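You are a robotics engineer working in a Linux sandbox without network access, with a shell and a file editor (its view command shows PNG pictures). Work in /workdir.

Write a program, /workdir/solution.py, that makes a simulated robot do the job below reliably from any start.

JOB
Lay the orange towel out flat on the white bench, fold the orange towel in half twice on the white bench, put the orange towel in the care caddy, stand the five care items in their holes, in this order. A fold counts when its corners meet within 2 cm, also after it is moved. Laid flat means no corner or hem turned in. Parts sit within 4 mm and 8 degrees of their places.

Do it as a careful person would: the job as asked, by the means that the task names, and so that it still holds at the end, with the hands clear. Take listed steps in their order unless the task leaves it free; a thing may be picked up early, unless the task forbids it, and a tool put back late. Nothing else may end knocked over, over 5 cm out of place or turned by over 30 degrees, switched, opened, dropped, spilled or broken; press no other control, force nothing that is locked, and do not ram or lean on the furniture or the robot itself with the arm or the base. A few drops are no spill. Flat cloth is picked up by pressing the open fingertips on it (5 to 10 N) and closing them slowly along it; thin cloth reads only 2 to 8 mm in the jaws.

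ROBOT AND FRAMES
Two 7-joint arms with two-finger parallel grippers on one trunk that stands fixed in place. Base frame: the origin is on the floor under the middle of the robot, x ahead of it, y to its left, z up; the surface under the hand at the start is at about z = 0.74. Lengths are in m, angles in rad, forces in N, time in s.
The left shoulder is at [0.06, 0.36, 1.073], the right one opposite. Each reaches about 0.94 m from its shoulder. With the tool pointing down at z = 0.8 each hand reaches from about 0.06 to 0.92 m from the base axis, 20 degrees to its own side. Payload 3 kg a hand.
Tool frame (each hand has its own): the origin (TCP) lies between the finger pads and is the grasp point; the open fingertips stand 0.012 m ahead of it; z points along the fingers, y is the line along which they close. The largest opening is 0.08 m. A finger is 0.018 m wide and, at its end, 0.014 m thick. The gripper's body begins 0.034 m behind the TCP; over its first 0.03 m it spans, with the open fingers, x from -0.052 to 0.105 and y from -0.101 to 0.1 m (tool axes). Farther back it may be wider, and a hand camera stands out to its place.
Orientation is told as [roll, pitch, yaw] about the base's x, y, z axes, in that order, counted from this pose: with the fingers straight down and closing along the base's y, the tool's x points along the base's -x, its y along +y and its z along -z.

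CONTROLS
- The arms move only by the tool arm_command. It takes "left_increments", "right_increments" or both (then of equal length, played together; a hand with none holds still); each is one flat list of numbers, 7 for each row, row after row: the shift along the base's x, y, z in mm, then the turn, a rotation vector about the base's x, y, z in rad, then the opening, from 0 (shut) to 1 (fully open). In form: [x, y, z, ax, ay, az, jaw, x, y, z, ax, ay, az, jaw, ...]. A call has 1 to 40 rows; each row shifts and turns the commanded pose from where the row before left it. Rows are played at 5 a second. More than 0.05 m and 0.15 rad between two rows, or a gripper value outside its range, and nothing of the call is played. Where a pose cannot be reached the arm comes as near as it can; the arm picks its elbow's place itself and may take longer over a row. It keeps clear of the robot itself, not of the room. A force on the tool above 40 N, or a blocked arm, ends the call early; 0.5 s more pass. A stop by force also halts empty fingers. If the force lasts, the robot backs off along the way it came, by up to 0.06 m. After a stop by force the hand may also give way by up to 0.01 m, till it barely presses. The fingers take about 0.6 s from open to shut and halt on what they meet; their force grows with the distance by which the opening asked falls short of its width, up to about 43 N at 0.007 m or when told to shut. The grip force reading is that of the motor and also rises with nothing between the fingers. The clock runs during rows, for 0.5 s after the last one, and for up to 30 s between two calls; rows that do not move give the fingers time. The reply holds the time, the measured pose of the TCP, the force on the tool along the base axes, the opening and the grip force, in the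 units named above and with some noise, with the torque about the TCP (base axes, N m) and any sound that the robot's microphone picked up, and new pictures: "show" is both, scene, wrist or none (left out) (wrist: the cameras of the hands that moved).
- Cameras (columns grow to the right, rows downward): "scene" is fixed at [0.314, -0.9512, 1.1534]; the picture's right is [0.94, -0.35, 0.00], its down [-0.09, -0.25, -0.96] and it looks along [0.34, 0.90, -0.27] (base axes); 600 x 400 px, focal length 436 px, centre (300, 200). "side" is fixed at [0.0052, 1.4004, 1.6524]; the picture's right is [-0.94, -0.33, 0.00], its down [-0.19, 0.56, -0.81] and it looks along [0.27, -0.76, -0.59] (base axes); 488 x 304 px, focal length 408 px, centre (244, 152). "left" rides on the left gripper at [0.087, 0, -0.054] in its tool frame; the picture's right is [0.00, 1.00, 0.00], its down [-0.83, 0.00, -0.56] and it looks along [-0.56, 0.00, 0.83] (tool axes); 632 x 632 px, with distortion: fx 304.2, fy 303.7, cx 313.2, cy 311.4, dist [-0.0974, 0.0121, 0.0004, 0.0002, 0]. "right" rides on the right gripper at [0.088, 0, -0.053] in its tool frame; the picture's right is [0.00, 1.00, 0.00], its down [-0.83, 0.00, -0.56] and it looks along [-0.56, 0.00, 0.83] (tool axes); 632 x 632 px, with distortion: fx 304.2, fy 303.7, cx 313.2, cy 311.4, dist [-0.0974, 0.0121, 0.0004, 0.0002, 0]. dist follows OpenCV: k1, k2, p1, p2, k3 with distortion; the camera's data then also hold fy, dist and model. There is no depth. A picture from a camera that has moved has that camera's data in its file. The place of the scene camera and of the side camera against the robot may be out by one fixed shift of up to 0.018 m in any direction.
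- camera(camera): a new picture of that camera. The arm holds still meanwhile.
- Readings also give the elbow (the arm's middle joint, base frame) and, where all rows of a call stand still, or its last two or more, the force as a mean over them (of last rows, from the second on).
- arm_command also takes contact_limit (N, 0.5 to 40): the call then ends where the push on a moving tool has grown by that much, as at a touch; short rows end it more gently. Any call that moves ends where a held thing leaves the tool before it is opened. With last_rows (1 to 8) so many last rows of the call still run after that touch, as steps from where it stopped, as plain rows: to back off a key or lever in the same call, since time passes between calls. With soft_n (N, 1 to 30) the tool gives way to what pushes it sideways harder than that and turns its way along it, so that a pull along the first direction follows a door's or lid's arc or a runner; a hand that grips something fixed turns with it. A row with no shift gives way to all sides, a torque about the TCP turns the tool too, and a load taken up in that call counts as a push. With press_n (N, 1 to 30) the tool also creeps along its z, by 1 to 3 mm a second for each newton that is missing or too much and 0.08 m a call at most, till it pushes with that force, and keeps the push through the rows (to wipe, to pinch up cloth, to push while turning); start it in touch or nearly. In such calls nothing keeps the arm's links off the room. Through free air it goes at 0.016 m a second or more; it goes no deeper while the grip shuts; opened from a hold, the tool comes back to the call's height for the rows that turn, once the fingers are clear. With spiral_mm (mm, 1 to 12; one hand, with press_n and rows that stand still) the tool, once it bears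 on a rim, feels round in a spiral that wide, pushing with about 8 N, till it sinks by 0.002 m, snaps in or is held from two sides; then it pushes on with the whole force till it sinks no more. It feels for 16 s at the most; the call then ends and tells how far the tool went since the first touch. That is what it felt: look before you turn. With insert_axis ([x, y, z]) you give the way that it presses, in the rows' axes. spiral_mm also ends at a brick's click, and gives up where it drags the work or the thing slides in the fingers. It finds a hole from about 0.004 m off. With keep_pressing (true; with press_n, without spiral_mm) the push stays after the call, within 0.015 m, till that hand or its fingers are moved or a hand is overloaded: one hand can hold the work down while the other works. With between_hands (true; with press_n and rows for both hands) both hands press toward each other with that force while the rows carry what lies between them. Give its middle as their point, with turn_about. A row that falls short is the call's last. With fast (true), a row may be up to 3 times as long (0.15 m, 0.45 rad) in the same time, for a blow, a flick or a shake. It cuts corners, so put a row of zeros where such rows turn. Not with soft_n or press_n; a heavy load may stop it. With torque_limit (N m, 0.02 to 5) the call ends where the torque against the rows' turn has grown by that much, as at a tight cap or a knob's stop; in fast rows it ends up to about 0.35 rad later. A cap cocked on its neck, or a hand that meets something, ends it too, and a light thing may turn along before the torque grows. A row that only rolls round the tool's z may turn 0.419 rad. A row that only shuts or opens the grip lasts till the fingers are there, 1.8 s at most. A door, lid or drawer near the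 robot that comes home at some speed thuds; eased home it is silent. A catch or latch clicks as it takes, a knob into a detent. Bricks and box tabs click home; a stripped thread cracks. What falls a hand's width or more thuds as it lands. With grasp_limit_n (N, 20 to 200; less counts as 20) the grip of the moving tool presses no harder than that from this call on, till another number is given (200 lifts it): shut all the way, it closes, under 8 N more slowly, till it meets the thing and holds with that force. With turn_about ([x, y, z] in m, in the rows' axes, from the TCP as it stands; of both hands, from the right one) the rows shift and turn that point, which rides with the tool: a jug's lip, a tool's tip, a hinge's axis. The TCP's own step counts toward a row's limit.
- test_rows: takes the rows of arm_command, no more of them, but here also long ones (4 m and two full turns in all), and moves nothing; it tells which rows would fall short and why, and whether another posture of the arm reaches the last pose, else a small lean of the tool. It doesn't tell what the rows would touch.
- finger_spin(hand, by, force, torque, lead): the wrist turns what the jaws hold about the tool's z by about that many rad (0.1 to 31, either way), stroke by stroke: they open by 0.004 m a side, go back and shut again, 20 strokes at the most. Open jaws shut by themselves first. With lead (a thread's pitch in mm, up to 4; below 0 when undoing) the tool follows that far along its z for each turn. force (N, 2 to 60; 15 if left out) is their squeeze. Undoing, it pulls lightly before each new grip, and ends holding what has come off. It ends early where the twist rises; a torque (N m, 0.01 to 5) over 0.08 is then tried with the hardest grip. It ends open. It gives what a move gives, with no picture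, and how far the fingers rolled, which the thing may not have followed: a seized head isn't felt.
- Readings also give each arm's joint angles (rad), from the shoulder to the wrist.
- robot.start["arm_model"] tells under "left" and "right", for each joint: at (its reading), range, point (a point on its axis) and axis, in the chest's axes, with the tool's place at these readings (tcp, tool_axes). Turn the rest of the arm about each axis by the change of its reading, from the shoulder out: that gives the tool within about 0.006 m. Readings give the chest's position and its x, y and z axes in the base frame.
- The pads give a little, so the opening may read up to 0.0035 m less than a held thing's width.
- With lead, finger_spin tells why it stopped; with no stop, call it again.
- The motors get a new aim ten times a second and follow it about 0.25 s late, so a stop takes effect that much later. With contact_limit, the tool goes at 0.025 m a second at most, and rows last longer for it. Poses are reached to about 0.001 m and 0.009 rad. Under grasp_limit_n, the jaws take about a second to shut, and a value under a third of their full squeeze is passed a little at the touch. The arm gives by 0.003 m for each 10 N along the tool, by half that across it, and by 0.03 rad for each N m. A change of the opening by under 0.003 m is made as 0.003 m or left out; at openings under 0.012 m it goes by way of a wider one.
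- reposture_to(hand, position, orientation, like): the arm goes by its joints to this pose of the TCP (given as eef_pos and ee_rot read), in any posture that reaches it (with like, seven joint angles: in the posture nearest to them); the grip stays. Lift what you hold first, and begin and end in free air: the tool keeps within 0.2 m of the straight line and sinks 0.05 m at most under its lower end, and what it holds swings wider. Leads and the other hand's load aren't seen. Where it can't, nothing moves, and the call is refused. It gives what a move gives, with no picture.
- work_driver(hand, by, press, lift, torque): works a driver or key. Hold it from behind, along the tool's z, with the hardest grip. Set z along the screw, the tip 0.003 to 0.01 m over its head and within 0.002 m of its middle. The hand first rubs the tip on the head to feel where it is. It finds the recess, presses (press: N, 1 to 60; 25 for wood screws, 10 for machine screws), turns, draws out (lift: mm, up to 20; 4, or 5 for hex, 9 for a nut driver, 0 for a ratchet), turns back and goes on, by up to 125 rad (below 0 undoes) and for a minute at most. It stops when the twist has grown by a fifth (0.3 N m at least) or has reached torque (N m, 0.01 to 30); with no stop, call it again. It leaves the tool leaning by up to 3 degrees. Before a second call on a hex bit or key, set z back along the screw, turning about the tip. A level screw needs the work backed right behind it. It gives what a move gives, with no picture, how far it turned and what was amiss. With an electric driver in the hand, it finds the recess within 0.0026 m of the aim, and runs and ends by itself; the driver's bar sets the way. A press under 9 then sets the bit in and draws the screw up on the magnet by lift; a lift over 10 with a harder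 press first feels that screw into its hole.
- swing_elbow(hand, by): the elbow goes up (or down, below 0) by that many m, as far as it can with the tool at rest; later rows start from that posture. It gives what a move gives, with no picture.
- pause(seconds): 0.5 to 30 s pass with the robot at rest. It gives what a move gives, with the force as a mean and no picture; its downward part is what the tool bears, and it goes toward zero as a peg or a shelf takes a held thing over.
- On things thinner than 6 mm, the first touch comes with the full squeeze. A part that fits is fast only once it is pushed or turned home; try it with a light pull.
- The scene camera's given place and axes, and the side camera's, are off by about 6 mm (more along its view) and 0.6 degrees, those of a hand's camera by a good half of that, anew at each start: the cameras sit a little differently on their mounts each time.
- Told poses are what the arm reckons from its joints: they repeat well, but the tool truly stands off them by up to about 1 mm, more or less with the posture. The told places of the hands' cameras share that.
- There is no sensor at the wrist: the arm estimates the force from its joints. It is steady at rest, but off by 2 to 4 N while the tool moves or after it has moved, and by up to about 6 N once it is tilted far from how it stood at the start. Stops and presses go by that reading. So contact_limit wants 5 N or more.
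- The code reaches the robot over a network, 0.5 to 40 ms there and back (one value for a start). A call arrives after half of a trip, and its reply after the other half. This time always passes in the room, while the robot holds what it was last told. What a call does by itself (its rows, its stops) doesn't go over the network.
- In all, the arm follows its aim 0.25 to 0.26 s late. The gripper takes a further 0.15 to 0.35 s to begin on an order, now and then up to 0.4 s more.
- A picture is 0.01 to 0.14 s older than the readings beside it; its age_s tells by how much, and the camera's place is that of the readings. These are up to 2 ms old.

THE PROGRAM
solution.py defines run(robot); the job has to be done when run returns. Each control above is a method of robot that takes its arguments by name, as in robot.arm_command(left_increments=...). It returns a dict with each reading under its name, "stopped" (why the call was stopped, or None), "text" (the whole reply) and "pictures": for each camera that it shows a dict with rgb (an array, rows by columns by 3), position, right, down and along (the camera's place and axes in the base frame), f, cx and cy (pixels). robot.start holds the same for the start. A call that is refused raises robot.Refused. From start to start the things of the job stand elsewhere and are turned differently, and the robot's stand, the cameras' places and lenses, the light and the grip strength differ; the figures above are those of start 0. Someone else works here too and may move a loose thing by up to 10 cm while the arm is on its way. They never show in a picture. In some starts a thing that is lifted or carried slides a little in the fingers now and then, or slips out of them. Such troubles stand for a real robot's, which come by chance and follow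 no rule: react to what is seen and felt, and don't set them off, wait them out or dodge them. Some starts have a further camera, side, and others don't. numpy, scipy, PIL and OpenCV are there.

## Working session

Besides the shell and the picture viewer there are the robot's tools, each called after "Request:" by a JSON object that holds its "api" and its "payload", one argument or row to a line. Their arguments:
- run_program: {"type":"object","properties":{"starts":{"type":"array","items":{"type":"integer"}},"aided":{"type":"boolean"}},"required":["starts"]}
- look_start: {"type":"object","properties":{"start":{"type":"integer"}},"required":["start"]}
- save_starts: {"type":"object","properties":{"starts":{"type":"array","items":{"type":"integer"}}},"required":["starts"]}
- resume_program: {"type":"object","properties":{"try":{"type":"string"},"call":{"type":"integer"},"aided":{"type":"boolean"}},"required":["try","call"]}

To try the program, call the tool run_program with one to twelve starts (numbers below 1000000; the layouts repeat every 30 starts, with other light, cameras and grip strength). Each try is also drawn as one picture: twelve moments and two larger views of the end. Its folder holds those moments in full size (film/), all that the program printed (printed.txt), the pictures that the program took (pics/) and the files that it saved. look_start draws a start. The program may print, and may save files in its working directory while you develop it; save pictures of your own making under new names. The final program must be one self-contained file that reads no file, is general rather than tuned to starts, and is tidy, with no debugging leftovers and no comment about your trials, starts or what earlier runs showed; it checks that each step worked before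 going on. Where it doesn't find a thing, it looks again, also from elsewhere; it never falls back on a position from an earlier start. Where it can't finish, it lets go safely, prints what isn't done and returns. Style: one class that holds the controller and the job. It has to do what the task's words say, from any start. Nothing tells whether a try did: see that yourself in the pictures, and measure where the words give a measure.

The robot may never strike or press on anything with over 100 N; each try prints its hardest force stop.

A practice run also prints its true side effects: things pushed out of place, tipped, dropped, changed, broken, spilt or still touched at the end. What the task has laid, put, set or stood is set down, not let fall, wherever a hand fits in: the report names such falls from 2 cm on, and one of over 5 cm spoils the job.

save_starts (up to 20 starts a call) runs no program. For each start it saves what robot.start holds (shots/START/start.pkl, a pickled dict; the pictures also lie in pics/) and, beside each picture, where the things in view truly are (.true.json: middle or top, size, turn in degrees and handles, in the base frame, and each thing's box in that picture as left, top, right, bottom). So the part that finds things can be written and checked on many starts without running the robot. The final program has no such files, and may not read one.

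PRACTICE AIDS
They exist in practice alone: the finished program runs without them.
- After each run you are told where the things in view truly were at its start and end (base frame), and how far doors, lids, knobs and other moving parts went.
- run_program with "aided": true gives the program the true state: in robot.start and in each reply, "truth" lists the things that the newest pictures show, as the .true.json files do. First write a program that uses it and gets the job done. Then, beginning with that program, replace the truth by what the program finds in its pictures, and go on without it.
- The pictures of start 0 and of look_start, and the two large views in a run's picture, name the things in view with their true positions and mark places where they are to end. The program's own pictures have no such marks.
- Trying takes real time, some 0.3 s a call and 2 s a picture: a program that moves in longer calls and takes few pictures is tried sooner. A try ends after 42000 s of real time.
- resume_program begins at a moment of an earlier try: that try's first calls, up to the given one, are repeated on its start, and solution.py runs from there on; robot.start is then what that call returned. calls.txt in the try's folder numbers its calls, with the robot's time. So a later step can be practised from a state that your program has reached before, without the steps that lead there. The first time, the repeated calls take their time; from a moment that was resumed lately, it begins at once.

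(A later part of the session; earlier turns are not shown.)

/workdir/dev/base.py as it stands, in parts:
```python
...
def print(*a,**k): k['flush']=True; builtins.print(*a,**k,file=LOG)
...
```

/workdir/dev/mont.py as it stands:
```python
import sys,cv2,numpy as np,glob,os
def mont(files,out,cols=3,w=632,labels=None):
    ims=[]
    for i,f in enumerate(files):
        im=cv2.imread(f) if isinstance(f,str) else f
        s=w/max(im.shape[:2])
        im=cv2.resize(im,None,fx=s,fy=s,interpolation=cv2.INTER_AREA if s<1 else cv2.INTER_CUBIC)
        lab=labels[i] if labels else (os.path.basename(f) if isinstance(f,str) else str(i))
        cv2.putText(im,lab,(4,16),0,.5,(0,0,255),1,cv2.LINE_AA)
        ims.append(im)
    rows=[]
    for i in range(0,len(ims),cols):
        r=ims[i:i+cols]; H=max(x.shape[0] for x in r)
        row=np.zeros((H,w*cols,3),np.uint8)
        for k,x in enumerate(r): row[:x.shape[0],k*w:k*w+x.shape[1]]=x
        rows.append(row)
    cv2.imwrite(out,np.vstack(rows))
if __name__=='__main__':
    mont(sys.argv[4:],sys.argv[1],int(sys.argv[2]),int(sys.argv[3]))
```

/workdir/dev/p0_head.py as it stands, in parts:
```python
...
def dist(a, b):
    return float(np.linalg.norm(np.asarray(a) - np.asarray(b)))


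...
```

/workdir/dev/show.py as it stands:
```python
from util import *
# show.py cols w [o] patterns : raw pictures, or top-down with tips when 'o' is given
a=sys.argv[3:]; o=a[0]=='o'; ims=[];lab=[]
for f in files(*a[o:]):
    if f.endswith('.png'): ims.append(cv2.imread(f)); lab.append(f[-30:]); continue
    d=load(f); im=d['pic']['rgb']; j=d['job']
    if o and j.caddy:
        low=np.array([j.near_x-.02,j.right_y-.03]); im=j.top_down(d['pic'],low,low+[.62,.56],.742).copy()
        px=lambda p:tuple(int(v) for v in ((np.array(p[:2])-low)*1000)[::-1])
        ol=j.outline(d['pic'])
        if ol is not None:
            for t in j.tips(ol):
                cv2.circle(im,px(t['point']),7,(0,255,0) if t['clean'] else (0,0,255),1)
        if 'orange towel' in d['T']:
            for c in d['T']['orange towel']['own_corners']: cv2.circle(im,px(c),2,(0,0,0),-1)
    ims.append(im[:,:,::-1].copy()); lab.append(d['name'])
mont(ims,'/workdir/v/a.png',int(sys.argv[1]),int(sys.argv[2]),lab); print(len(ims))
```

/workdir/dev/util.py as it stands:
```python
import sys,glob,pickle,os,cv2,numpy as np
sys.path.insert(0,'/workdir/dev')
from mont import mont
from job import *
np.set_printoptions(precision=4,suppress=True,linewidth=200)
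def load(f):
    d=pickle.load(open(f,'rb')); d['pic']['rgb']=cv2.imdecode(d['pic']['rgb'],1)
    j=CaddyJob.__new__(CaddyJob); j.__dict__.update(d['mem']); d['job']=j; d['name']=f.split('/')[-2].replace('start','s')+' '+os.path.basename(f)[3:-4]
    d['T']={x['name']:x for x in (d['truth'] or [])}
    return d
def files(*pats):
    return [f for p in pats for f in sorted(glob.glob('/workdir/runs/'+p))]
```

View /workdir/v/a.png

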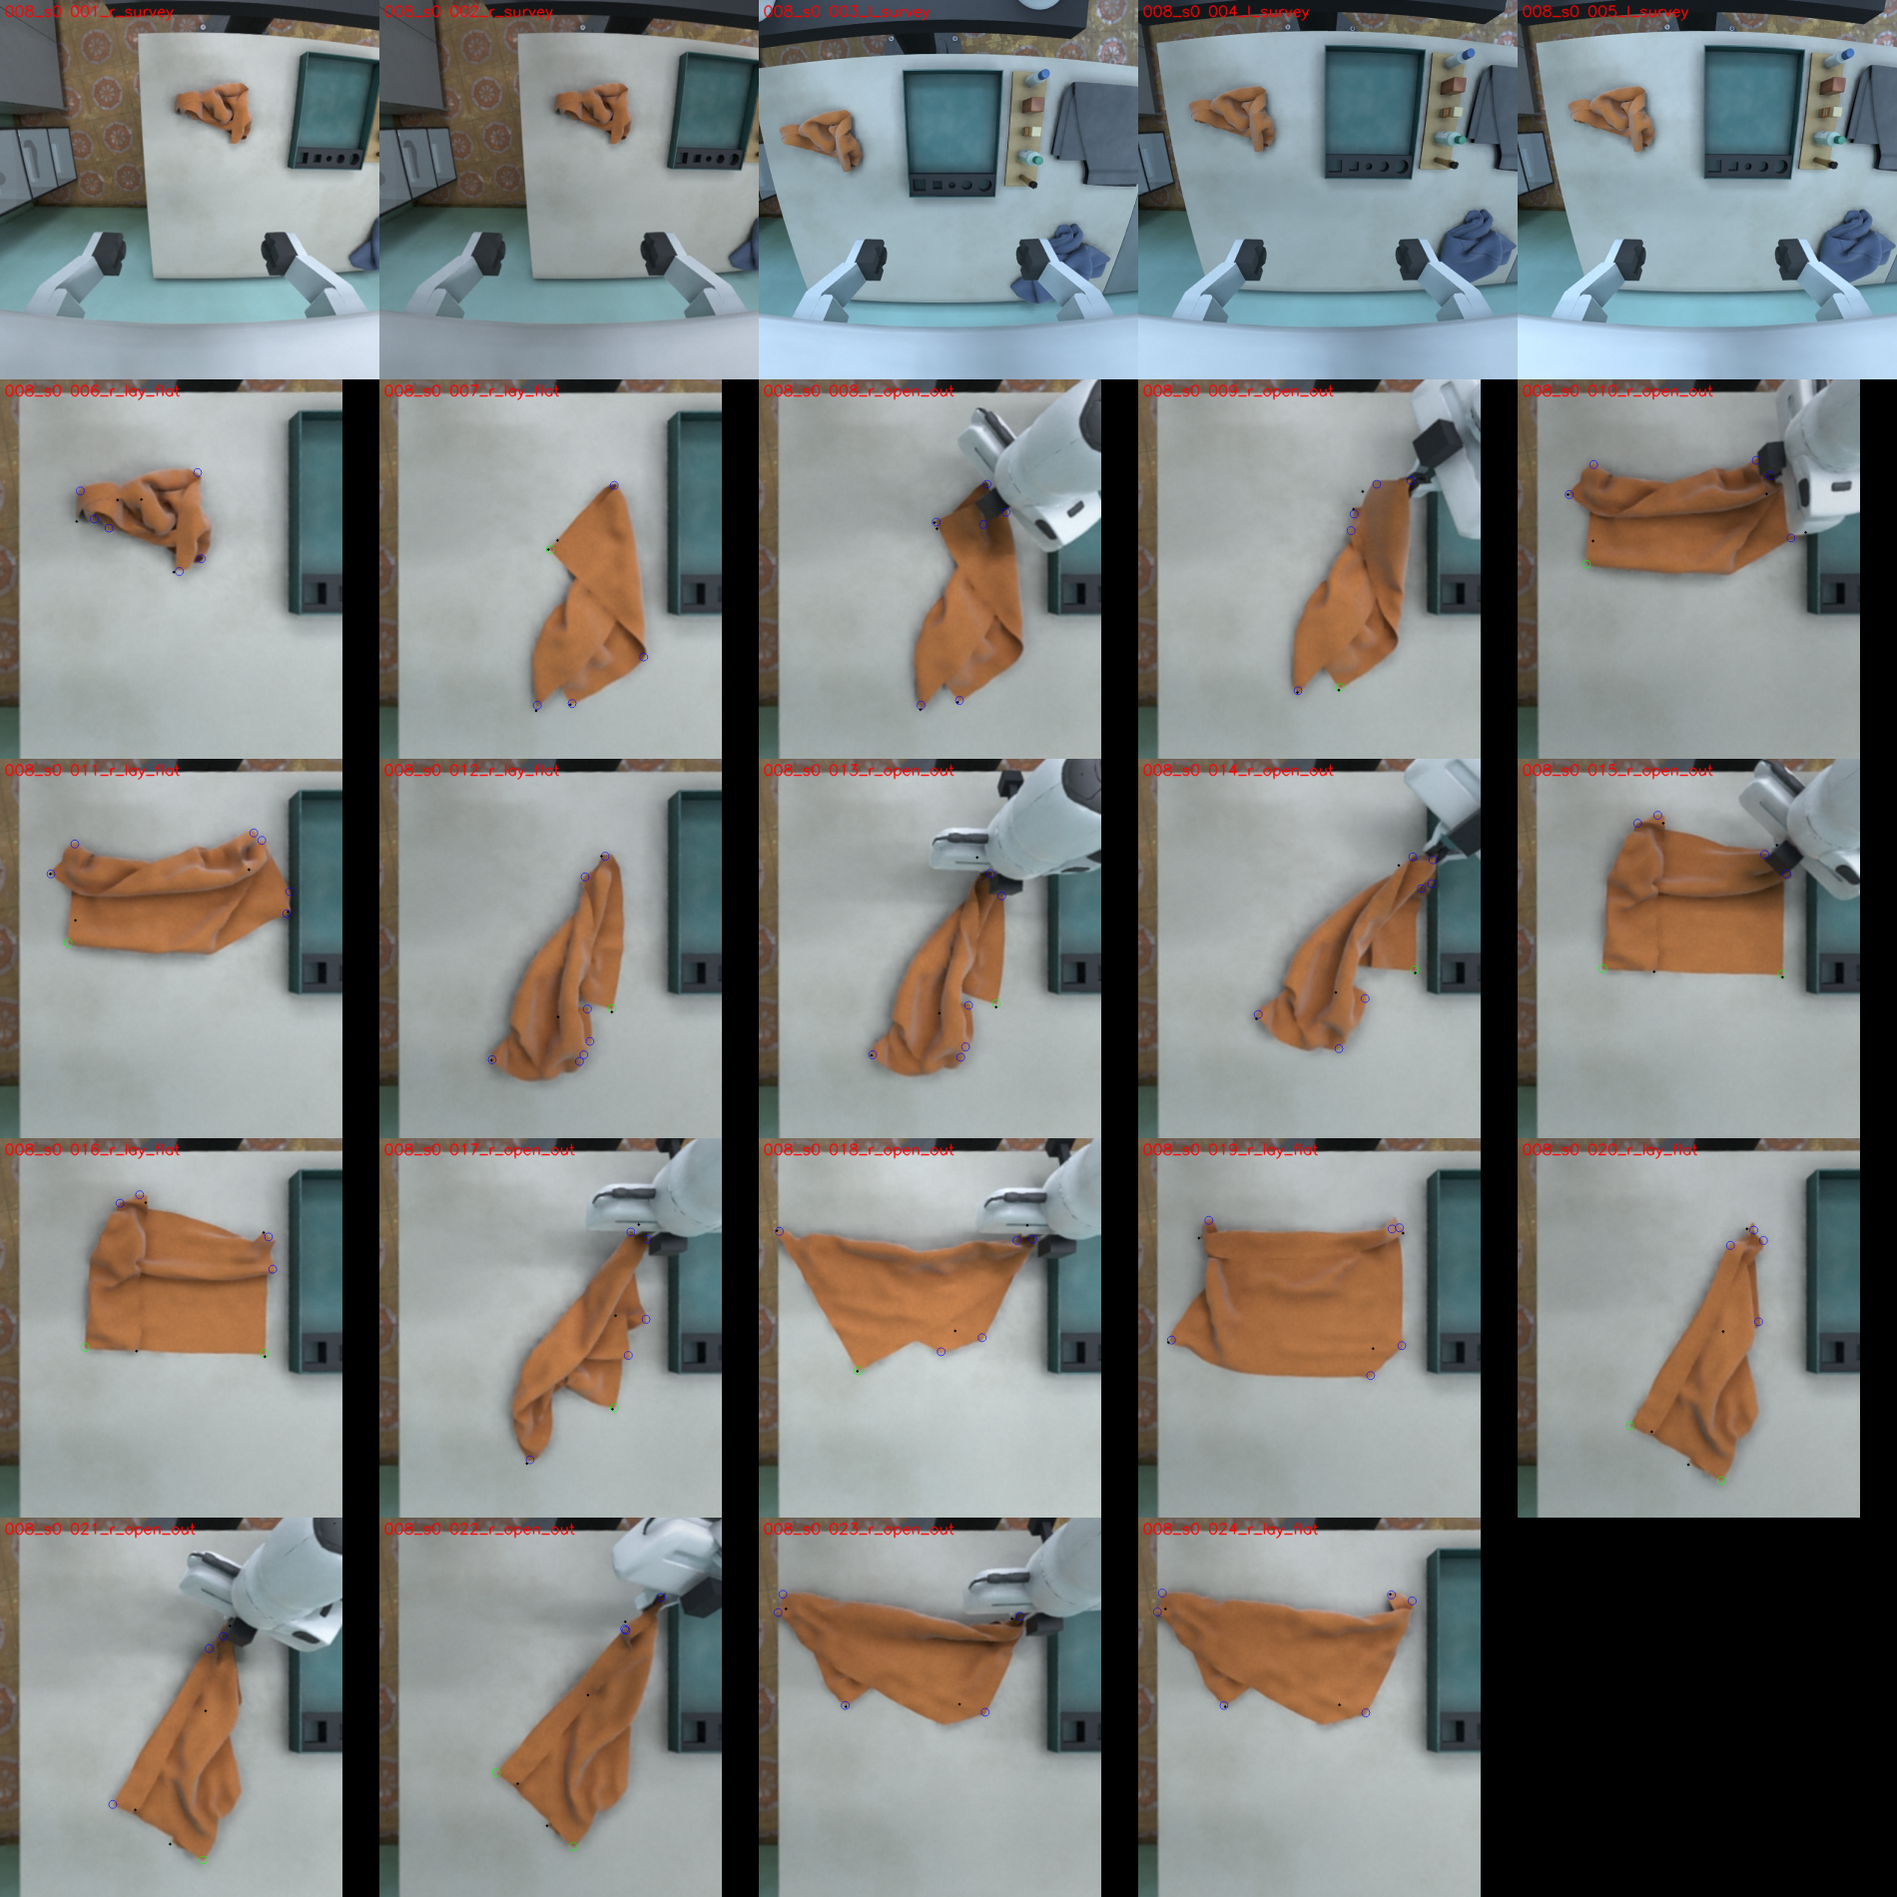

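```bash
cd /workdir/dev; python3 show.py 8 240 o '008_start2/my_*_r_[lo]*' '008_start7/my_*_r_[lo]*' '008_start20/my_*_r_[lo]*'
```

```text
59
```

View /workdir/v/a.png

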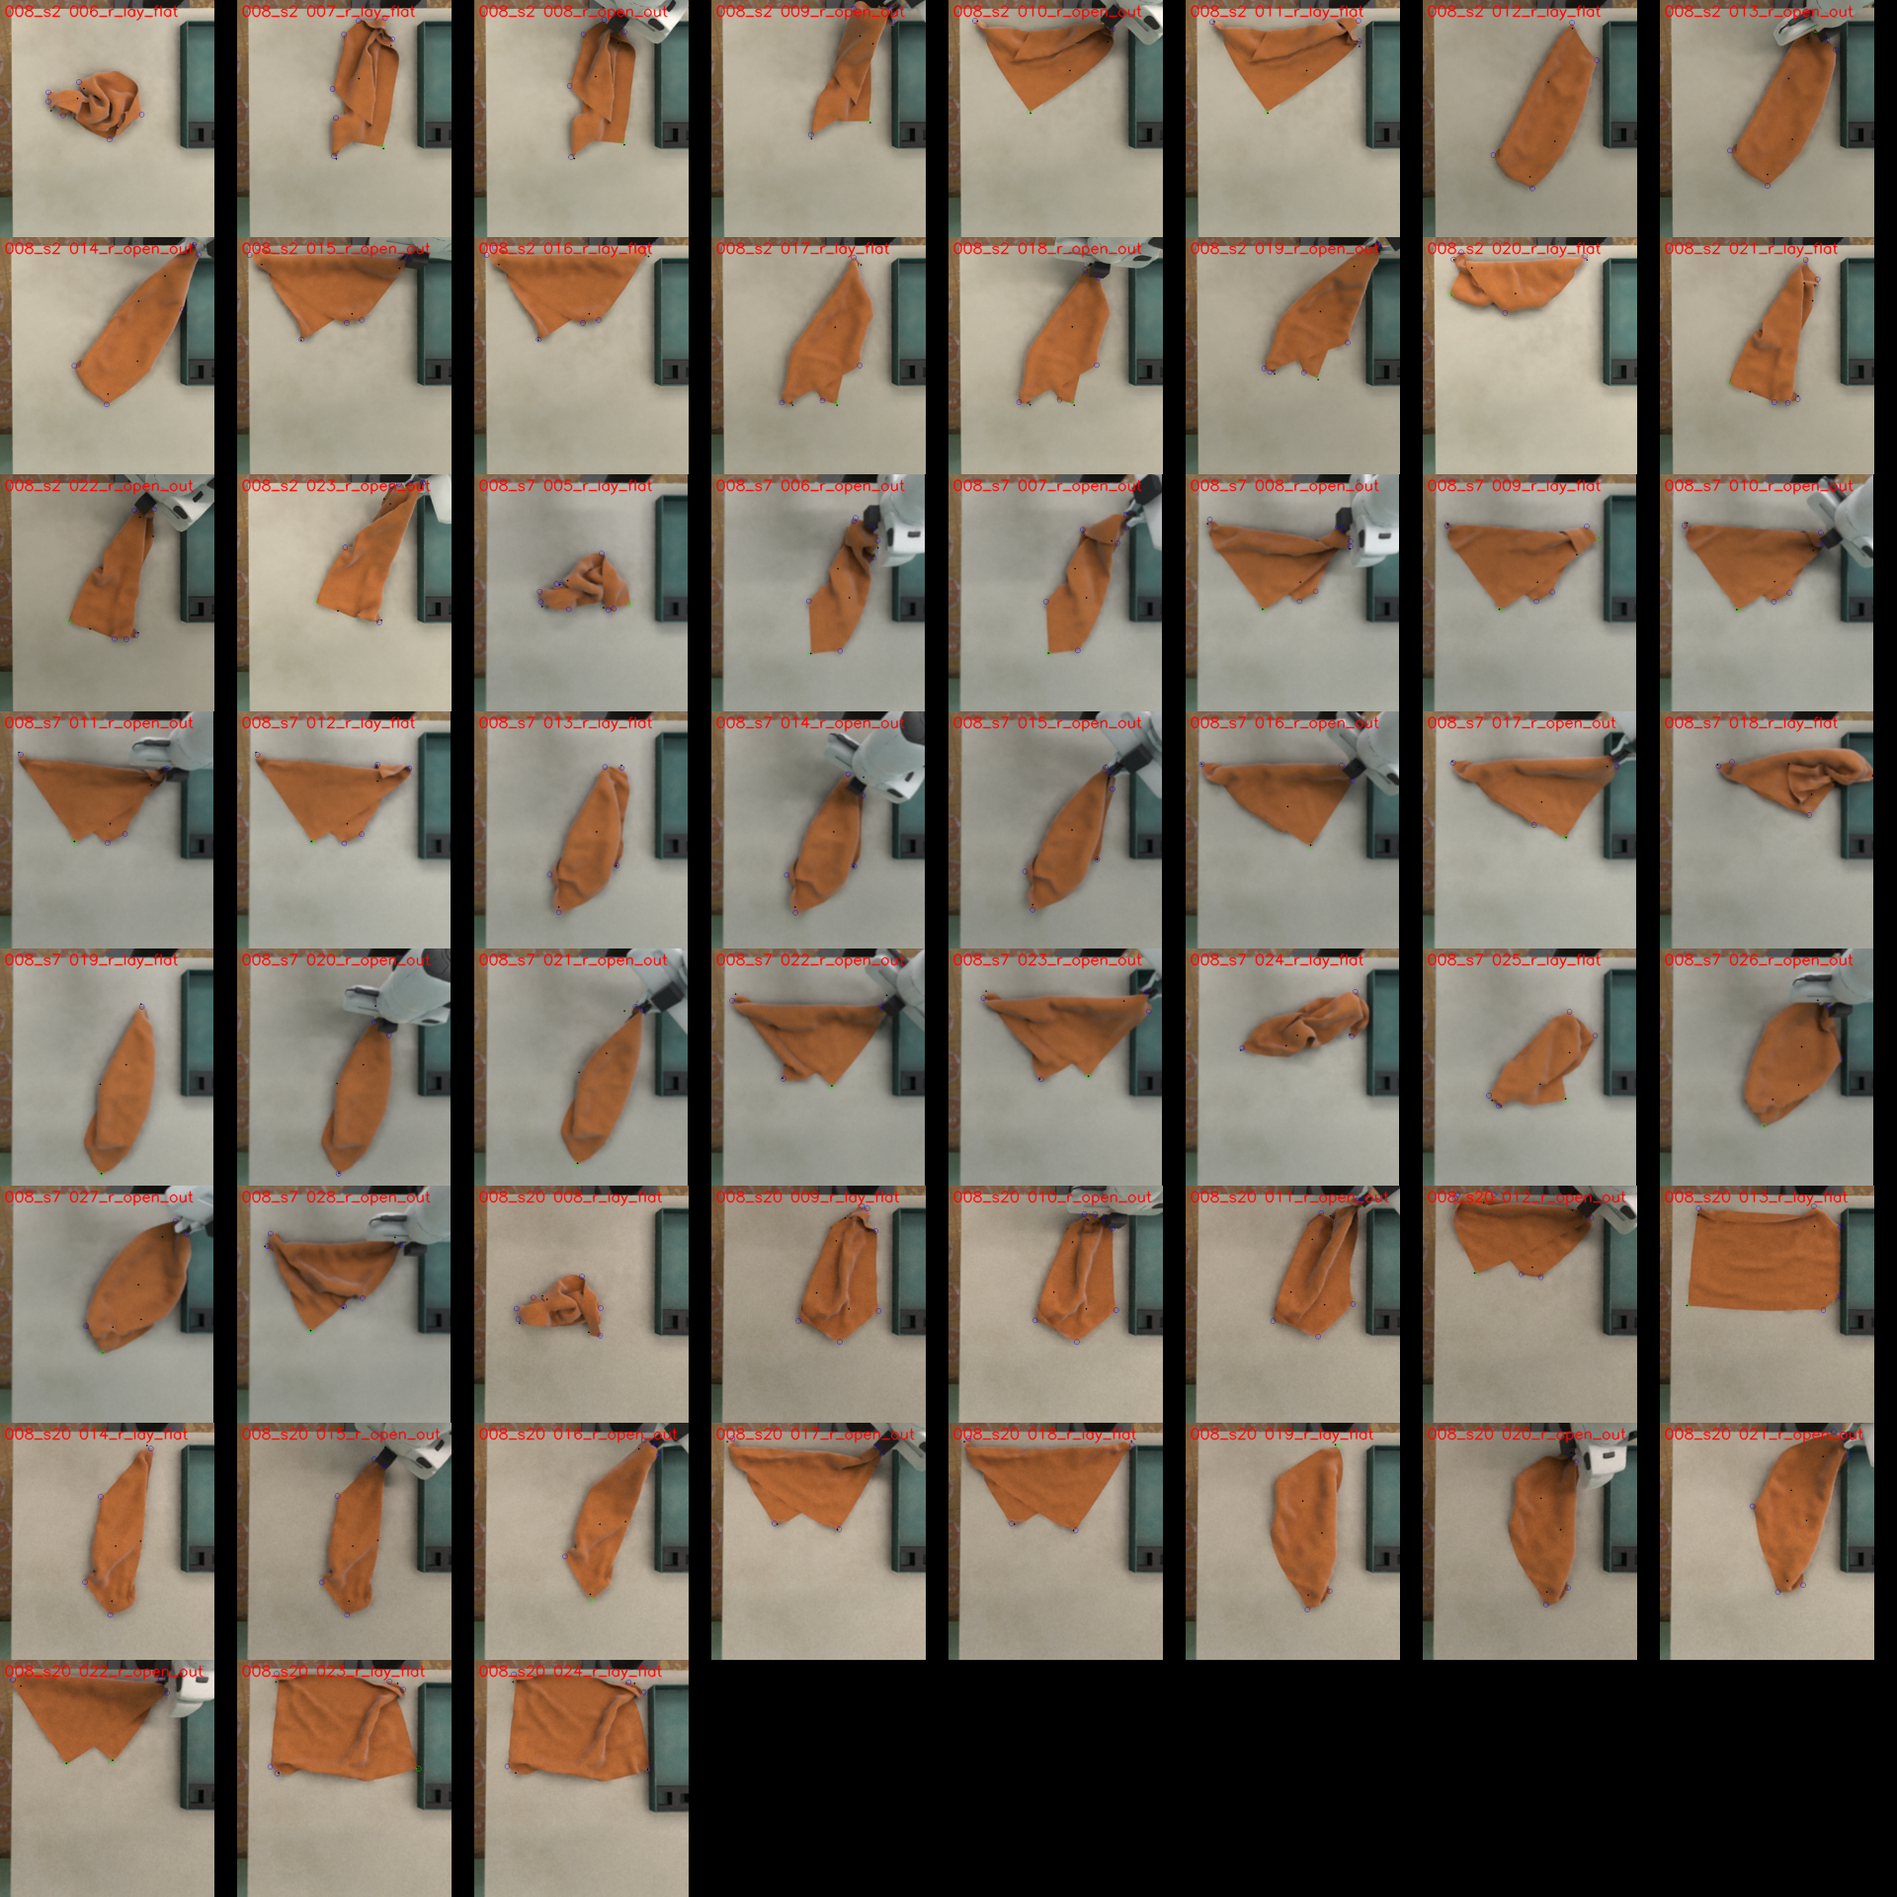

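```bash
cd /workdir; for s in 2 7 20; do echo == $s; grep -c '< pinch True' runs/008_start$s/log.txt;  grep -c '< pinch False' runs/008_start$s/log.txt; grep TEXT runs/008_start$s/log.txt | cut -c1-220; grep '< spread' runs/008_start$s/log.txt; done
```

```text
== 2
12
1
      TEXT ['left hand out of reach, approached as far as the arm can: row 2 (row 2: the arm is stretched; short by 0.021 m and 0.0 rad)']
      TEXT ['stopped in row 7 (left hand): the held thing left the tool; the commanded pose is now the measured one']
      TEXT ['stopped in row 7 (left hand): the held thing left the tool; the commanded pose is now the measured one']
      TEXT ['stopped in row 7 (right hand): the held thing left the tool; the commanded pose is now the measured one']
< spread True t=84 #44 real=195
< spread True t=175 #83 real=406
< spread True t=284 #129 real=698
< spread True t=357 #164 real=858
== 7
16
1
      TEXT ['left hand out of reach, approached as far as the arm can: row 3 (row 3: the arm would meet the other arm; short by 0.014 m and 0.035 rad)', 'right hand out of reach, approached as far as the arm can: row 3 (
      TEXT ['left hand out of reach, approached as far as the arm can: row 1 (row 1: the arm would meet the other arm; short by 0.026 m and 0.052 rad)']
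      TEXT ['stopped in row 9 (right hand): the held thing left the tool; the commanded pose is now the measured one']
      TEXT ['stopped in row 7 (right hand): the held thing left the tool; the commanded pose is now the measured one']
      TEXT ['left hand out of reach, approached as far as the arm can: row 7 (row 7: the arm would meet the other arm; short by 0.024 m and 0.052 rad)']
      TEXT ['left hand out of reach, approached as far as the arm can: row 1 (row 1: the arm would meet the other arm; short by 0.007 m and 0.0 rad)']
      TEXT ['stopped in row 10 (left hand): the held thing left the tool; the commanded pose is now the measured one']
      TEXT ['stops so far: 1, the hardest at 40 N', 'stopped in row 3 (right hand): the force on the tool passed its limit at 40 N (the readings are from after the stop); the commanded pose is now the measured one']
      TEXT ['stops so far: 1, the hardest at 40 N']
      TEXT ['stops so far: 1, the hardest at 40 N']
      TEXT ['stops so far: 1, the hardest at 40 N']
      TEXT ['stops so far: 1, the hardest at 40 N']
      TEXT ['stops so far: 1, the hardest at 40 N']
      TEXT ['stops so far: 1, the hardest at 40 N']
      TEXT ['stops so far: 1, the hardest at 40 N']
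      TEXT ['stops so far: 1, the hardest at 40 N']
      TEXT ['stops so far: 1, the hardest at 40 N']
      TEXT ['stops so far: 1, the hardest at 40 N']
      TEXT ['stops so far: 1, the hardest at 40 N']
      TEXT ['stops so far: 1, the hardest at 40 N']
      TEXT ['stops so far: 1, the hardest at 40 N']
      TEXT ['stops so far: 1, the hardest at 40 N']
      TEXT ['stops so far: 1, the hardest at 40 N']
      TEXT ['stops so far: 1, the hardest at 40 N']
      TEXT ['stops so far: 1, the hardest at 40 N']
      TEXT ['stops so far: 1, the hardest at 40 N']
      TEXT ['stops so far: 1, the hardest at 40 N']
      TEXT ['stops so far: 1, the hardest at 40 N']
      TEXT ['stops so far: 1, the hardest at 40 N']
      TEXT ['stops so far: 1, the hardest at 40 N']
      TEXT ['stops so far: 1, the hardest at 40 N']
      TEXT ['stops so far: 1, the hardest at 40 N']
      TEXT ['stops so far: 1, the hardest at 40 N']
      TEXT ['stops so far: 1, the hardest at 40 N']
      TEXT ['stops so far: 1, the hardest at 40 N']
      TEXT ['stops so far: 1, the hardest at 40 N']
      TEXT ['stops so far: 1, the hardest at 40 N']
      TEXT ['stops so far: 1, the hardest at 40 N']
      TEXT ['stops so far: 1, the hardest at 40 N']
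      TEXT ['stops so far: 1, the hardest at 40 N']
      TEXT ['stops so far: 1, the hardest at 40 N']
      TEXT ['stops so far: 1, the hardest at 40 N']
      TEXT ['stops so far: 1, the hardest at 40 N']
      TEXT ['stops so far: 1, the hardest at 40 N']
      TEXT ['stops so far: 1, the hardest at 40 N']
      TEXT ['stops so far: 1, the hardest at 40 N']
      TEXT ['stops so far: 1, the hardest at 40 N']
< spread True t=69 #32 real=146
< spread True t=118 #56 real=261
< spread True t=219 #102 real=491
< spread False t=246 #115 real=565
< spread True t=335 #152 real=764
< spread False t=359 #165 real=830
< spread True t=446 #204 real=1024
< spread True t=474 #215 real=1087
== 20
12
2
      TEXT ['left hand out of reach, approached as far as the arm can: row 2 (row 2: the arm is stretched; short by 0.038 m and 0.0 rad)']
      TEXT ['stopped in row 7 (right hand): the held thing left the tool; the commanded pose is now the measured one']
      TEXT ['stopped in row 7 (right hand): the held thing left the tool; the commanded pose is now the measured one']
      TEXT ['stopped in row 3 (right hand): the held thing left the tool; the commanded pose is now the measured one']
      TEXT ['stops so far: 1, the hardest at 50 N', 'stopped in row 3 (left hand): the force on the tool passed its limit at 50 N (the readings are from after the stop); the commanded pose is now the measured one']
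      TEXT ['stops so far: 1, the hardest at 50 N']
      TEXT ['stops so far: 1, the hardest at 50 N']
      TEXT ['stops so far: 1, the hardest at 50 N']
      TEXT ['stops so far: 1, the hardest at 50 N']
      TEXT ['stops so far: 1, the hardest at 50 N']
      TEXT ['stops so far: 1, the hardest at 50 N']
      TEXT ['stops so far: 2, the hardest at 63 N', 'stopped in row 3 (left hand): the force on the tool passed its limit at 63 N (the readings are from after the stop); the commanded pose is now the measured one']
      TEXT ['stops so far: 2, the hardest at 63 N']
      TEXT ['stops so far: 2, the hardest at 63 N']
      TEXT ['stops so far: 2, the hardest at 63 N']
      TEXT ['stops so far: 2, the hardest at 63 N']
      TEXT ['stops so far: 2, the hardest at 63 N']
      TEXT ['stops so far: 2, the hardest at 63 N']
      TEXT ['stops so far: 2, the hardest at 63 N']
      TEXT ['stops so far: 2, the hardest at 63 N']
      TEXT ['stops so far: 2, the hardest at 63 N']
      TEXT ['stops so far: 2, the hardest at 63 N']
      TEXT ['stops so far: 2, the hardest at 63 N']
      TEXT ['stops so far: 2, the hardest at 63 N']
      TEXT ['stops so far: 2, the hardest at 63 N']
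      TEXT ['stops so far: 2, the hardest at 63 N']
      TEXT ['stops so far: 2, the hardest at 63 N']
      TEXT ['stops so far: 2, the hardest at 63 N']
< spread True t=89 #48 real=215
< spread True t=116 #59 real=281
< spread True t=196 #94 real=457
< spread True t=275 #133 real=634
< spread True t=306 #144 real=725
```

```bash
cd /workdir/dev; cat > t3.py <<'E'
from util import *
import itertools
for s in (0,2,7,20):
    best=[]
    for f in files('008_start%d/my_*_r_[lo]*'%s):
        d=load(f); t=d['T'].get('orange towel')
        if not t: continue
        c=np.array(t['own_corners'])
        best.append([dist(c[i],c[(i+1)%4]) for i in range(4)]+[dist(c[0],c[2]),dist(c[1],c[3])])
        if (s,f[-25:-13].split('_')[1]) in ((0,'019'),(20,'013'),(20,'023')) or f.endswith(('013_r_lay_flat.pkl','019_r_lay_flat.pkl','023_r_lay_flat.pkl')): print(d['name'],{k:v for k,v in t.items() if k!='box'})
    print(s,np.max(best,0))
E
python3 t3.py; python3 - <<'E'
import json
for s in (0,1,2,20):
    import glob
    f=sorted(glob.glob('/workdir/shots/%d/pics/*scene*.true.json'%s))[0]
    d=json.load(open(f)); d=d if isinstance(d,list) else d.get('things',d)
    print([x for x in d if 'towel' in x['name']])
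E
```

```text
008_s0 019_r_lay_flat {'name': 'orange towel', 'centre': [0.472, -0.187, 0.746], 'corners': [[0.352, -0.02, 0.749], [0.362, -0.323, 0.763], [0.552, -0.386, 0.741], [0.567, -0.007, 0.741]], 'top_z': 0.781, 'own_corners': [[0.374, -0.002, 0.743], [0.563, -0.051, 0.742], [0.552, -0.386, 0.741], [0.382, -0.336, 0.741]], 'lies_open': 0.68}
0 [0.2546 0.3352 0.2654 0.3669 0.433  0.393 ]
2 [0.2766 0.3734 0.2232 0.3111 0.3856 0.4093]
008_s7 013_r_lay_flat {'name': 'orange towel', 'centre': [0.561, -0.227, 0.754], 'corners': [[0.365, -0.192, 0.741], [0.725, -0.324, 0.775], [0.732, -0.268, 0.741], [0.388, -0.14, 0.748]], 'top_z': 0.789, 'own_corners': [[0.627, -0.165, 0.753], [0.364, -0.151, 0.741], [0.537, -0.216, 0.741], [0.735, -0.315, 0.781]], 'lies_open': 0.4}
008_s7 019_r_lay_flat {'name': 'orange towel', 'centre': [0.595, -0.214, 0.755], 'corners': [[0.368, -0.167, 0.741], [0.753, -0.31, 0.742], [0.811, -0.271, 0.746], [0.378, -0.158, 0.744]], 'top_z': 0.78, 'own_corners': [[0.526, -0.206, 0.741], [0.368, -0.167, 0.741], [0.578, -0.274, 0.741], [0.811, -0.271, 0.746]], 'lies_open': 0.4}
7 [0.278  0.3481 0.2699 0.3578 0.3779 0.4551]
008_s20 013_r_lay_flat {'name': 'orange towel', 'centre': [0.504, -0.311, 0.743], 'corners': [[0.418, -0.127, 0.744], [0.388, -0.485, 0.748], [0.635, -0.514, 0.741], [0.61, -0.12, 0.741]], 'top_z': 0.774, 'own_corners': [[0.428, -0.18, 0.741], [0.608, -0.149, 0.743], [0.635, -0.514, 0.741], [0.398, -0.484, 0.769]], 'lies_open': 0.84}
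008_s20 019_r_lay_flat {'name': 'orange towel', 'centre': [0.599, -0.259, 0.751], 'corners': [[0.453, -0.333, 0.748], [0.796, -0.271, 0.752], [0.79, -0.238, 0.759], [0.379, -0.193, 0.742]], 'top_z': 0.779, 'own_corners': [[0.61, -0.229, 0.741], [0.772, -0.264, 0.741], [0.526, -0.278, 0.741], [0.379, -0.193, 0.742]], 'lies_open': 0.48}
008_s20 023_r_lay_flat {'name': 'orange towel', 'centre': [0.494, -0.309, 0.747], 'corners': [[0.365, -0.483, 0.753], [0.603, -0.493, 0.743], [0.602, -0.115, 0.749], [0.383, -0.165, 0.741]], 'top_z': 0.776, 'own_corners': [[0.379, -0.483, 0.756], [0.617, -0.476, 0.762], [0.602, -0.115, 0.749], [0.383, -0.165, 0.741]], 'lies_open': 0.76}
20 [0.2525 0.3754 0.2774 0.3688 0.436  0.3994]
[{'name': 'orange towel', 'centre': [0.44, -0.198, 0.761], 'corners': [[0.373, -0.12, 0.746], [0.407, -0.303, 0.755], [0.451, -0.31, 0.747], [0.52, -0.112, 0.756]], 'top_z': 0.806, 'own_corners': [[0.451, -0.31, 0.747], [0.416, -0.243, 0.741], [0.533, -0.151, 0.754], [0.415, -0.204, 0.741]], 'lies_open': 0.19, 'box': [179, 264, 263, 340]}]
[{'name': 'orange towel', 'centre': [0.44, -0.277, 0.762], 'corners': [[0.398, -0.173, 0.741], [0.477, -0.381, 0.757], [0.516, -0.359, 0.751], [0.454, -0.15, 0.76]], 'top_z': 0.812, 'own_corners': [[0.516, -0.359, 0.751], [0.44, -0.328, 0.741], [0.47, -0.169, 0.741], [0.424, -0.34, 0.745]], 'lies_open': 0.16, 'box': [211, 264, 318, 328]}]
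[{'name': 'orange towel', 'centre': [0.547, -0.396, 0.761], 'corners': [[0.458, -0.328, 0.746], [0.515, -0.51, 0.745], [0.621, -0.386, 0.743], [0.565, -0.27, 0.755]], 'top_z': 0.808, 'own_corners': [[0.556, -0.505, 0.747], [0.524, -0.436, 0.741], [0.602, -0.331, 0.771], [0.499, -0.419, 0.741]], 'lies_open': 0.24, 'box': [273, 118, 328, 153]}]
[{'name': 'orange towel', 'centre': [0.641, -0.362, 0.764], 'corners': [[0.611, -0.437, 0.746], [0.681, -0.466, 0.746], [0.703, -0.262, 0.785], [0.563, -0.3, 0.755]], 'top_z': 0.805, 'own_corners': [[0.681, -0.466, 0.746], [0.619, -0.394, 0.741], [0.705, -0.286, 0.763], [0.61, -0.406, 0.741]], 'lies_open': 0.19, 'box': [256, 246, 343, 303]}]
```

```bash
cd /workdir/dev; python3 show.py 3 620 o '008_start0/my_019*' '008_start20/my_013*' '008_start20/my_023*'  '008_start0/my_016*' '008_start0/my_018*' '008_start20/my_022*'
```

```text
6
```

View /workdir/v/a.png

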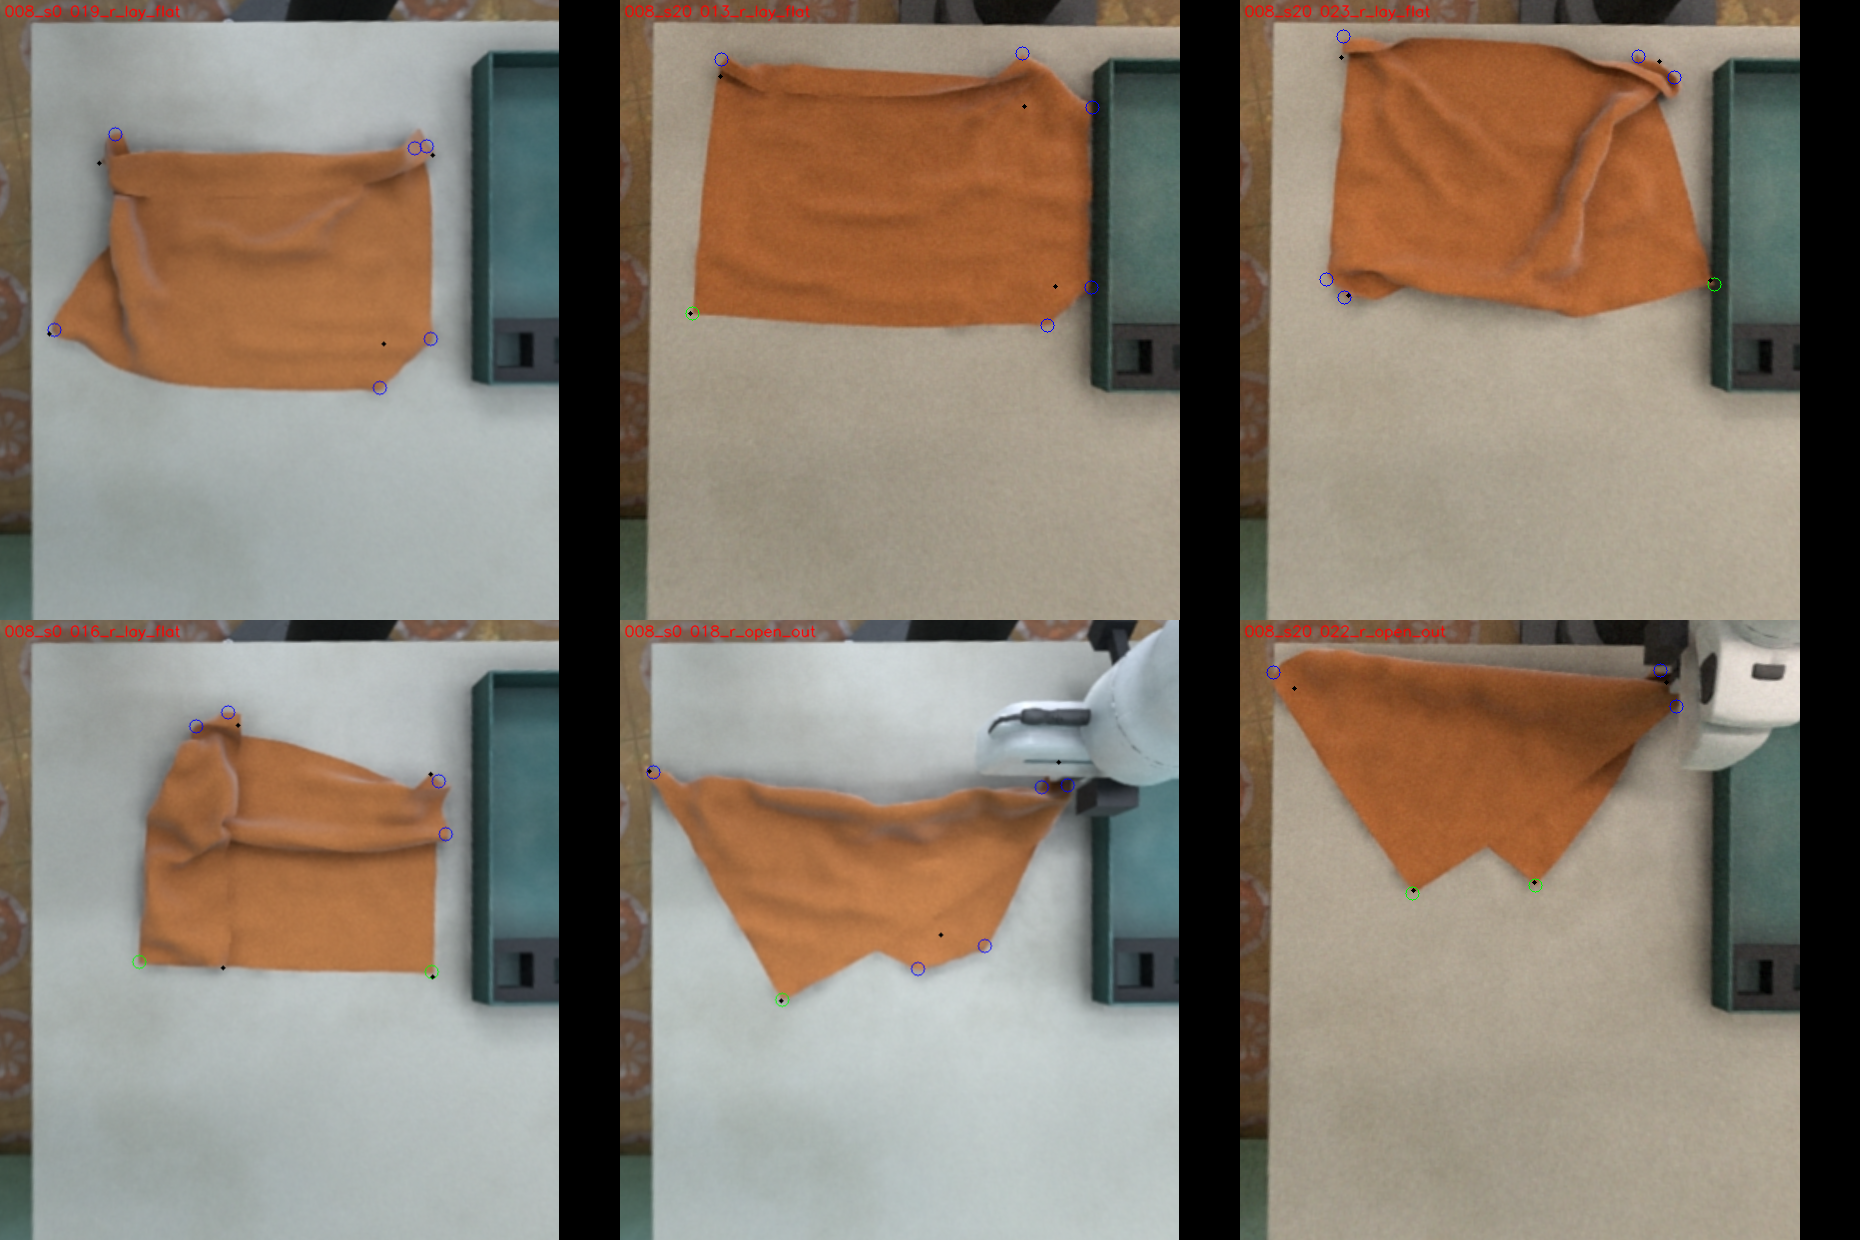

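```bash
cd /workdir; grep -n -A12 '> spread' runs/008_start20/log.txt | sed -n 14,32p | cut -c1-230; sed -n 55,62p runs/008_start20/calls.txt | cut -c1-160; cat dev/mont.py; head -30 dev/e5.py; python3 -c "
import pickle; d=pickle.load(open('/workdir/shots/0/start.pkl','rb')); print(d.keys()); print(d['arm_model']['left'])"
```

```text
--
95:> spread {left: -0.7854, right: -0.0333} 0.3003 0.2400 {height: 0.0200}
96-      #58 t=112.1 l[ 0.677 -0.171  1.023  0.251 -0.213 -0.791] F[0.4, -1.1, -1.1] w0.0030 g4 r[ 0.678 -0.471  1.023  0.004  0.002 -0.031] F[-0.2, 0.7, -0.3] w0.0022 g32 
97-      #59 t=116.0 l[ 0.388 -0.171  0.761  0.006 -0.001 -0.786] F[0.4, -0.4, 1.4] w0.0030 g5 r[ 0.387 -0.471  0.761  0.001 -0.005 -0.03 ] F[1.0, 1.9, 0.7] w0.0022 g31 
98-< spread True t=116 #59 real=281
99-> put_down (left, right) 
100-      #60 t=117.8 l[ 0.388 -0.171  0.76   0.006 -0.001 -0.786] F[1.5, -0.4, 1.0] w0.0455 g0 r[ 0.387 -0.471  0.761  0.002 -0.004 -0.037] F[-0.3, 2.1, -0.5] w0.0450 g0 
101-      #61 t=119.3 l[ 0.387 -0.171  0.86   0.001 -0.001 -0.778] F[2.2, -0.3, 0.2] w0.0455 g0 r[ 0.387 -0.471  0.861  0.002 -0.005 -0.038] F[1.2, 0.5, -0.1] w0.0450 g0 
102-< put_down None t=119 #61 real=288
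103-< open_out None t=119 #61 real=288
104-      #62 t=122.8 l[ 0.421  0.3    1.1    0.     0.    -0.003] F[0.6, -0.7, -1.3] w0.0455 g0 
105-      #63 t=125.9 r[ 0.661 -0.373  1.21  -0.302  0.008  0.004] F[-0.8, 0.8, -1.1] w0.0800 g0 
106-   PIC 13 #64 right lay_flat ([[0.428, -0.18, 0.741], [0.608, -0.149, 0.743], [0.635, -0.514, 0.741], [0.398, -0.484, 0.769]], 0.84)
107-< flat_corners None
--
155:> spread {left: -0.7854, right: -0.0005} 0.3629 0.2900 {height: 0.0500}
156-      #93 t=191.9 l[ 0.698 -0.152  1.073  0.324 -0.263 -0.782] F[-0.2, -0.9, -0.3] w0.0030 g20 r[ 0.697 -0.513  1.072 -0.002 -0.005 -0.005] F[0.6, 0.5, 0.9] w0.0027 g32 
157-      #94 t=196.2 l[ 0.386 -0.152  0.789  0.004 -0.001 -0.787] F[1.3, -1.3, 0.0] w0.0030 g19 r[ 0.387 -0.515  0.79  -0.004  0.002 -0.   ] F[-0.3, 3.2, -0.5] w0.0027 g32 
158-< spread True t=196 #94 real=457
55 103.9 s arm_command
56 105.2 s arm_command
57 106.7 s arm_command
58 112.1 s arm_command
59 116.0 s arm_command
60 117.8 s arm_command
61 119.3 s arm_command
62 122.8 s arm_command
import sys,cv2,numpy as np,glob,os
def mont(files,out,cols=3,w=632,labels=None):
    ims=[]
    for i,f in enumerate(files):
        im=cv2.imread(f) if isinstance(f,str) else f
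        s=w/max(im.shape[:2])
        im=cv2.resize(im,None,fx=s,fy=s,interpolation=cv2.INTER_AREA if s<1 else cv2.INTER_CUBIC)
        lab=labels[i] if labels else (os.path.basename(f) if isinstance(f,str) else str(i))
        cv2.putText(im,lab,(4,16),0,.5,(0,0,255),1,cv2.LINE_AA)
        ims.append(im)
    rows=[]
    for i in range(0,len(ims),cols):
        r=ims[i:i+cols]; H=max(x.shape[0] for x in r)
        row=np.zeros((H,w*cols,3),np.uint8)
        for k,x in enumerate(r): row[:x.shape[0],k*w:k*w+x.shape[1]]=x
        rows.append(row)
    cv2.imwrite(out,np.vstack(rows))
if __name__=='__main__':
    mont(sys.argv[4:],sys.argv[1],int(sys.argv[2]),int(sys.argv[3]))
def wrap(a): return (a+np.pi)%(2*np.pi)-np.pi
def near_yaw(axis,pref):
    y=np.arctan2(axis[1],axis[0])-np.pi/2
    return pref+wrap(2*(y-pref))/2
def trial(x,h,p,yaw,op,f,seq,name,**kw):
    print('=== TRIAL',name,op,f,seq,kw)
    x.path({h:[([p[0],p[1],.80],rpy(0,0,yaw),op/.08),([p[0],p[1],.762],None,None)]})
    j=op/.08
    x.rows({h:[[0]*6+[j]]*4+[[0]*6+[k/80] for k in seq]+[[0]*7]*2},press_n=f,tag='pinch',**kw)
    x.go(h,x.pos(h)+[0,0,.025],v=.01,hold=1,tag='lifted')
    x.cam(h,name)
    if x.last[h+'_gripper_force']<15:
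        x.rows({h:[[0]*7]*4},grasp_limit_n=200,tag='limit')
    x.go(h,[p[0],p[1],.76],v=.01)
    x.go(h,j=.5,hold=1)
    x.go(h,[p[0],p[1],.80])
def run(robot):
    x=X(robot)
    x.go('left',j=.6,hold=1); x.go('left',x.pos('left')+[0,0,.2]); x.go('left',[.4,.3,1.1])
    V=[('c',.028,.04,7,[30,20,10,0],{}),('c',.028,.04,7,[20,0],{}),('c',.028,.04,7,[34,28,22,16,12,0],{}),('c',.028,.04,7,[0],dict(grasp_limit_n=60)),
       ('c',.028,.04,7,[26,13,0],dict(grasp_limit_n=200)),('c',.028,.04,10,[30,20,10,0],{}),('c',.022,.03,7,[22,14,0],{}),('c',.035,.05,7,[38,26,14,0],{}),
       ('h',.012,.04,7,[30,20,10,0],{}),('h',.022,.04,7,[30,20,10,0],{}),('h',.006,.04,7,[30,20,10,0],{}),('h',.018,.03,7,[22,14,0],{}),('h',.028,.05,7,[38,26,14,0],{}),
       ('p',.015,.04,7,[30,20,10,0],{}),('c',.028,.04,4,[30,20,10,0],{}),('c',.028,.04,7,[30,20,10,0],{})]
    for i,(kind,ins,op,f,seq,kw) in enumerate(V):
        x.cam('right','pre%d'%i)
        c=np.array(x.thing('orange towel')['own_corners'])[:,:2]
        u=unit(c[0]-c[3]); v=unit(c[2]-c[3]); v=unit(v-u*(u@v)); bis=unit(u+v)
        if kind=='c': trial(x,'right',c[3]+bis*ins,near_yaw([-bis[1],bis[0]],0),op,f,seq,f'c{i}',**kw)
        if kind=='h': trial(x,'right',c[3]+v*ins+u*.02,near_yaw(v,1),op,f,seq,f'h{i}',**kw)
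        if kind=='p': trial(x,'right',c[3]+v*ins+u*.1,near_yaw(u,0),op,f,seq,f'p{i}',**kw)
dict_keys(['stopped', 'text', 'time_s', 'left_eef_pos', 'left_ee_rot', 'left_force', 'left_moment', 'left_gripper_width', 'left_gripper_force', 'left_joint angles', 'left_elbow', 'right_eef_pos', 'right_ee_rot', 'right_force', 'right_moment', 'right_gripper_width', 'right_gripper_force', 'right_joint angles', 'right_elbow', 'chest position', 'chest axes', 'pictures', 'arm_model'])
{'at': [-0.04311, -0.26197, 0.01414, 2.32164, 0.00279, 1.08385, -0.03072], 'range': [[-2.86234, 2.86234], [-1.72788, 1.72788], [-2.86234, 2.86234], [0.10472, 3.03687], [-2.86234, 2.86234], [-0.57596, 3.12414], [-3.64774, 2.07694]], 'point': [[0.06, 0.36, 0.0], [0.06, 0.36, 0.0], [-0.0217, 0.3565, 0.3052], [0.0579, 0.3587, 0.3266], [0.4355, 0.3702, 0.219], [0.4355, 0.3702, 0.219], [0.5232, 0.373, 0.1118]], 'axis': [[0.0, 0.0, -1.0], [-0.043, 0.9991, 0.0], [0.2587, 0.0111, -0.9659], [-0.0293, 0.9996, 0.0037], [-0.8824, -0.0276, 0.4697], [-0.0306, 0.9995, 0.0012], [0.0022, -0.0012, 1.0]], 'slides': [False, False, False, False, False, False, False], 'tcp': [0.523, 0.3731, 0.0118], 'tool_axes': [[-1.0, 0.0001, 0.0022], [0.0001, 1.0, 0.0012], [-0.0022, 0.0012, -1.0]]}
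```

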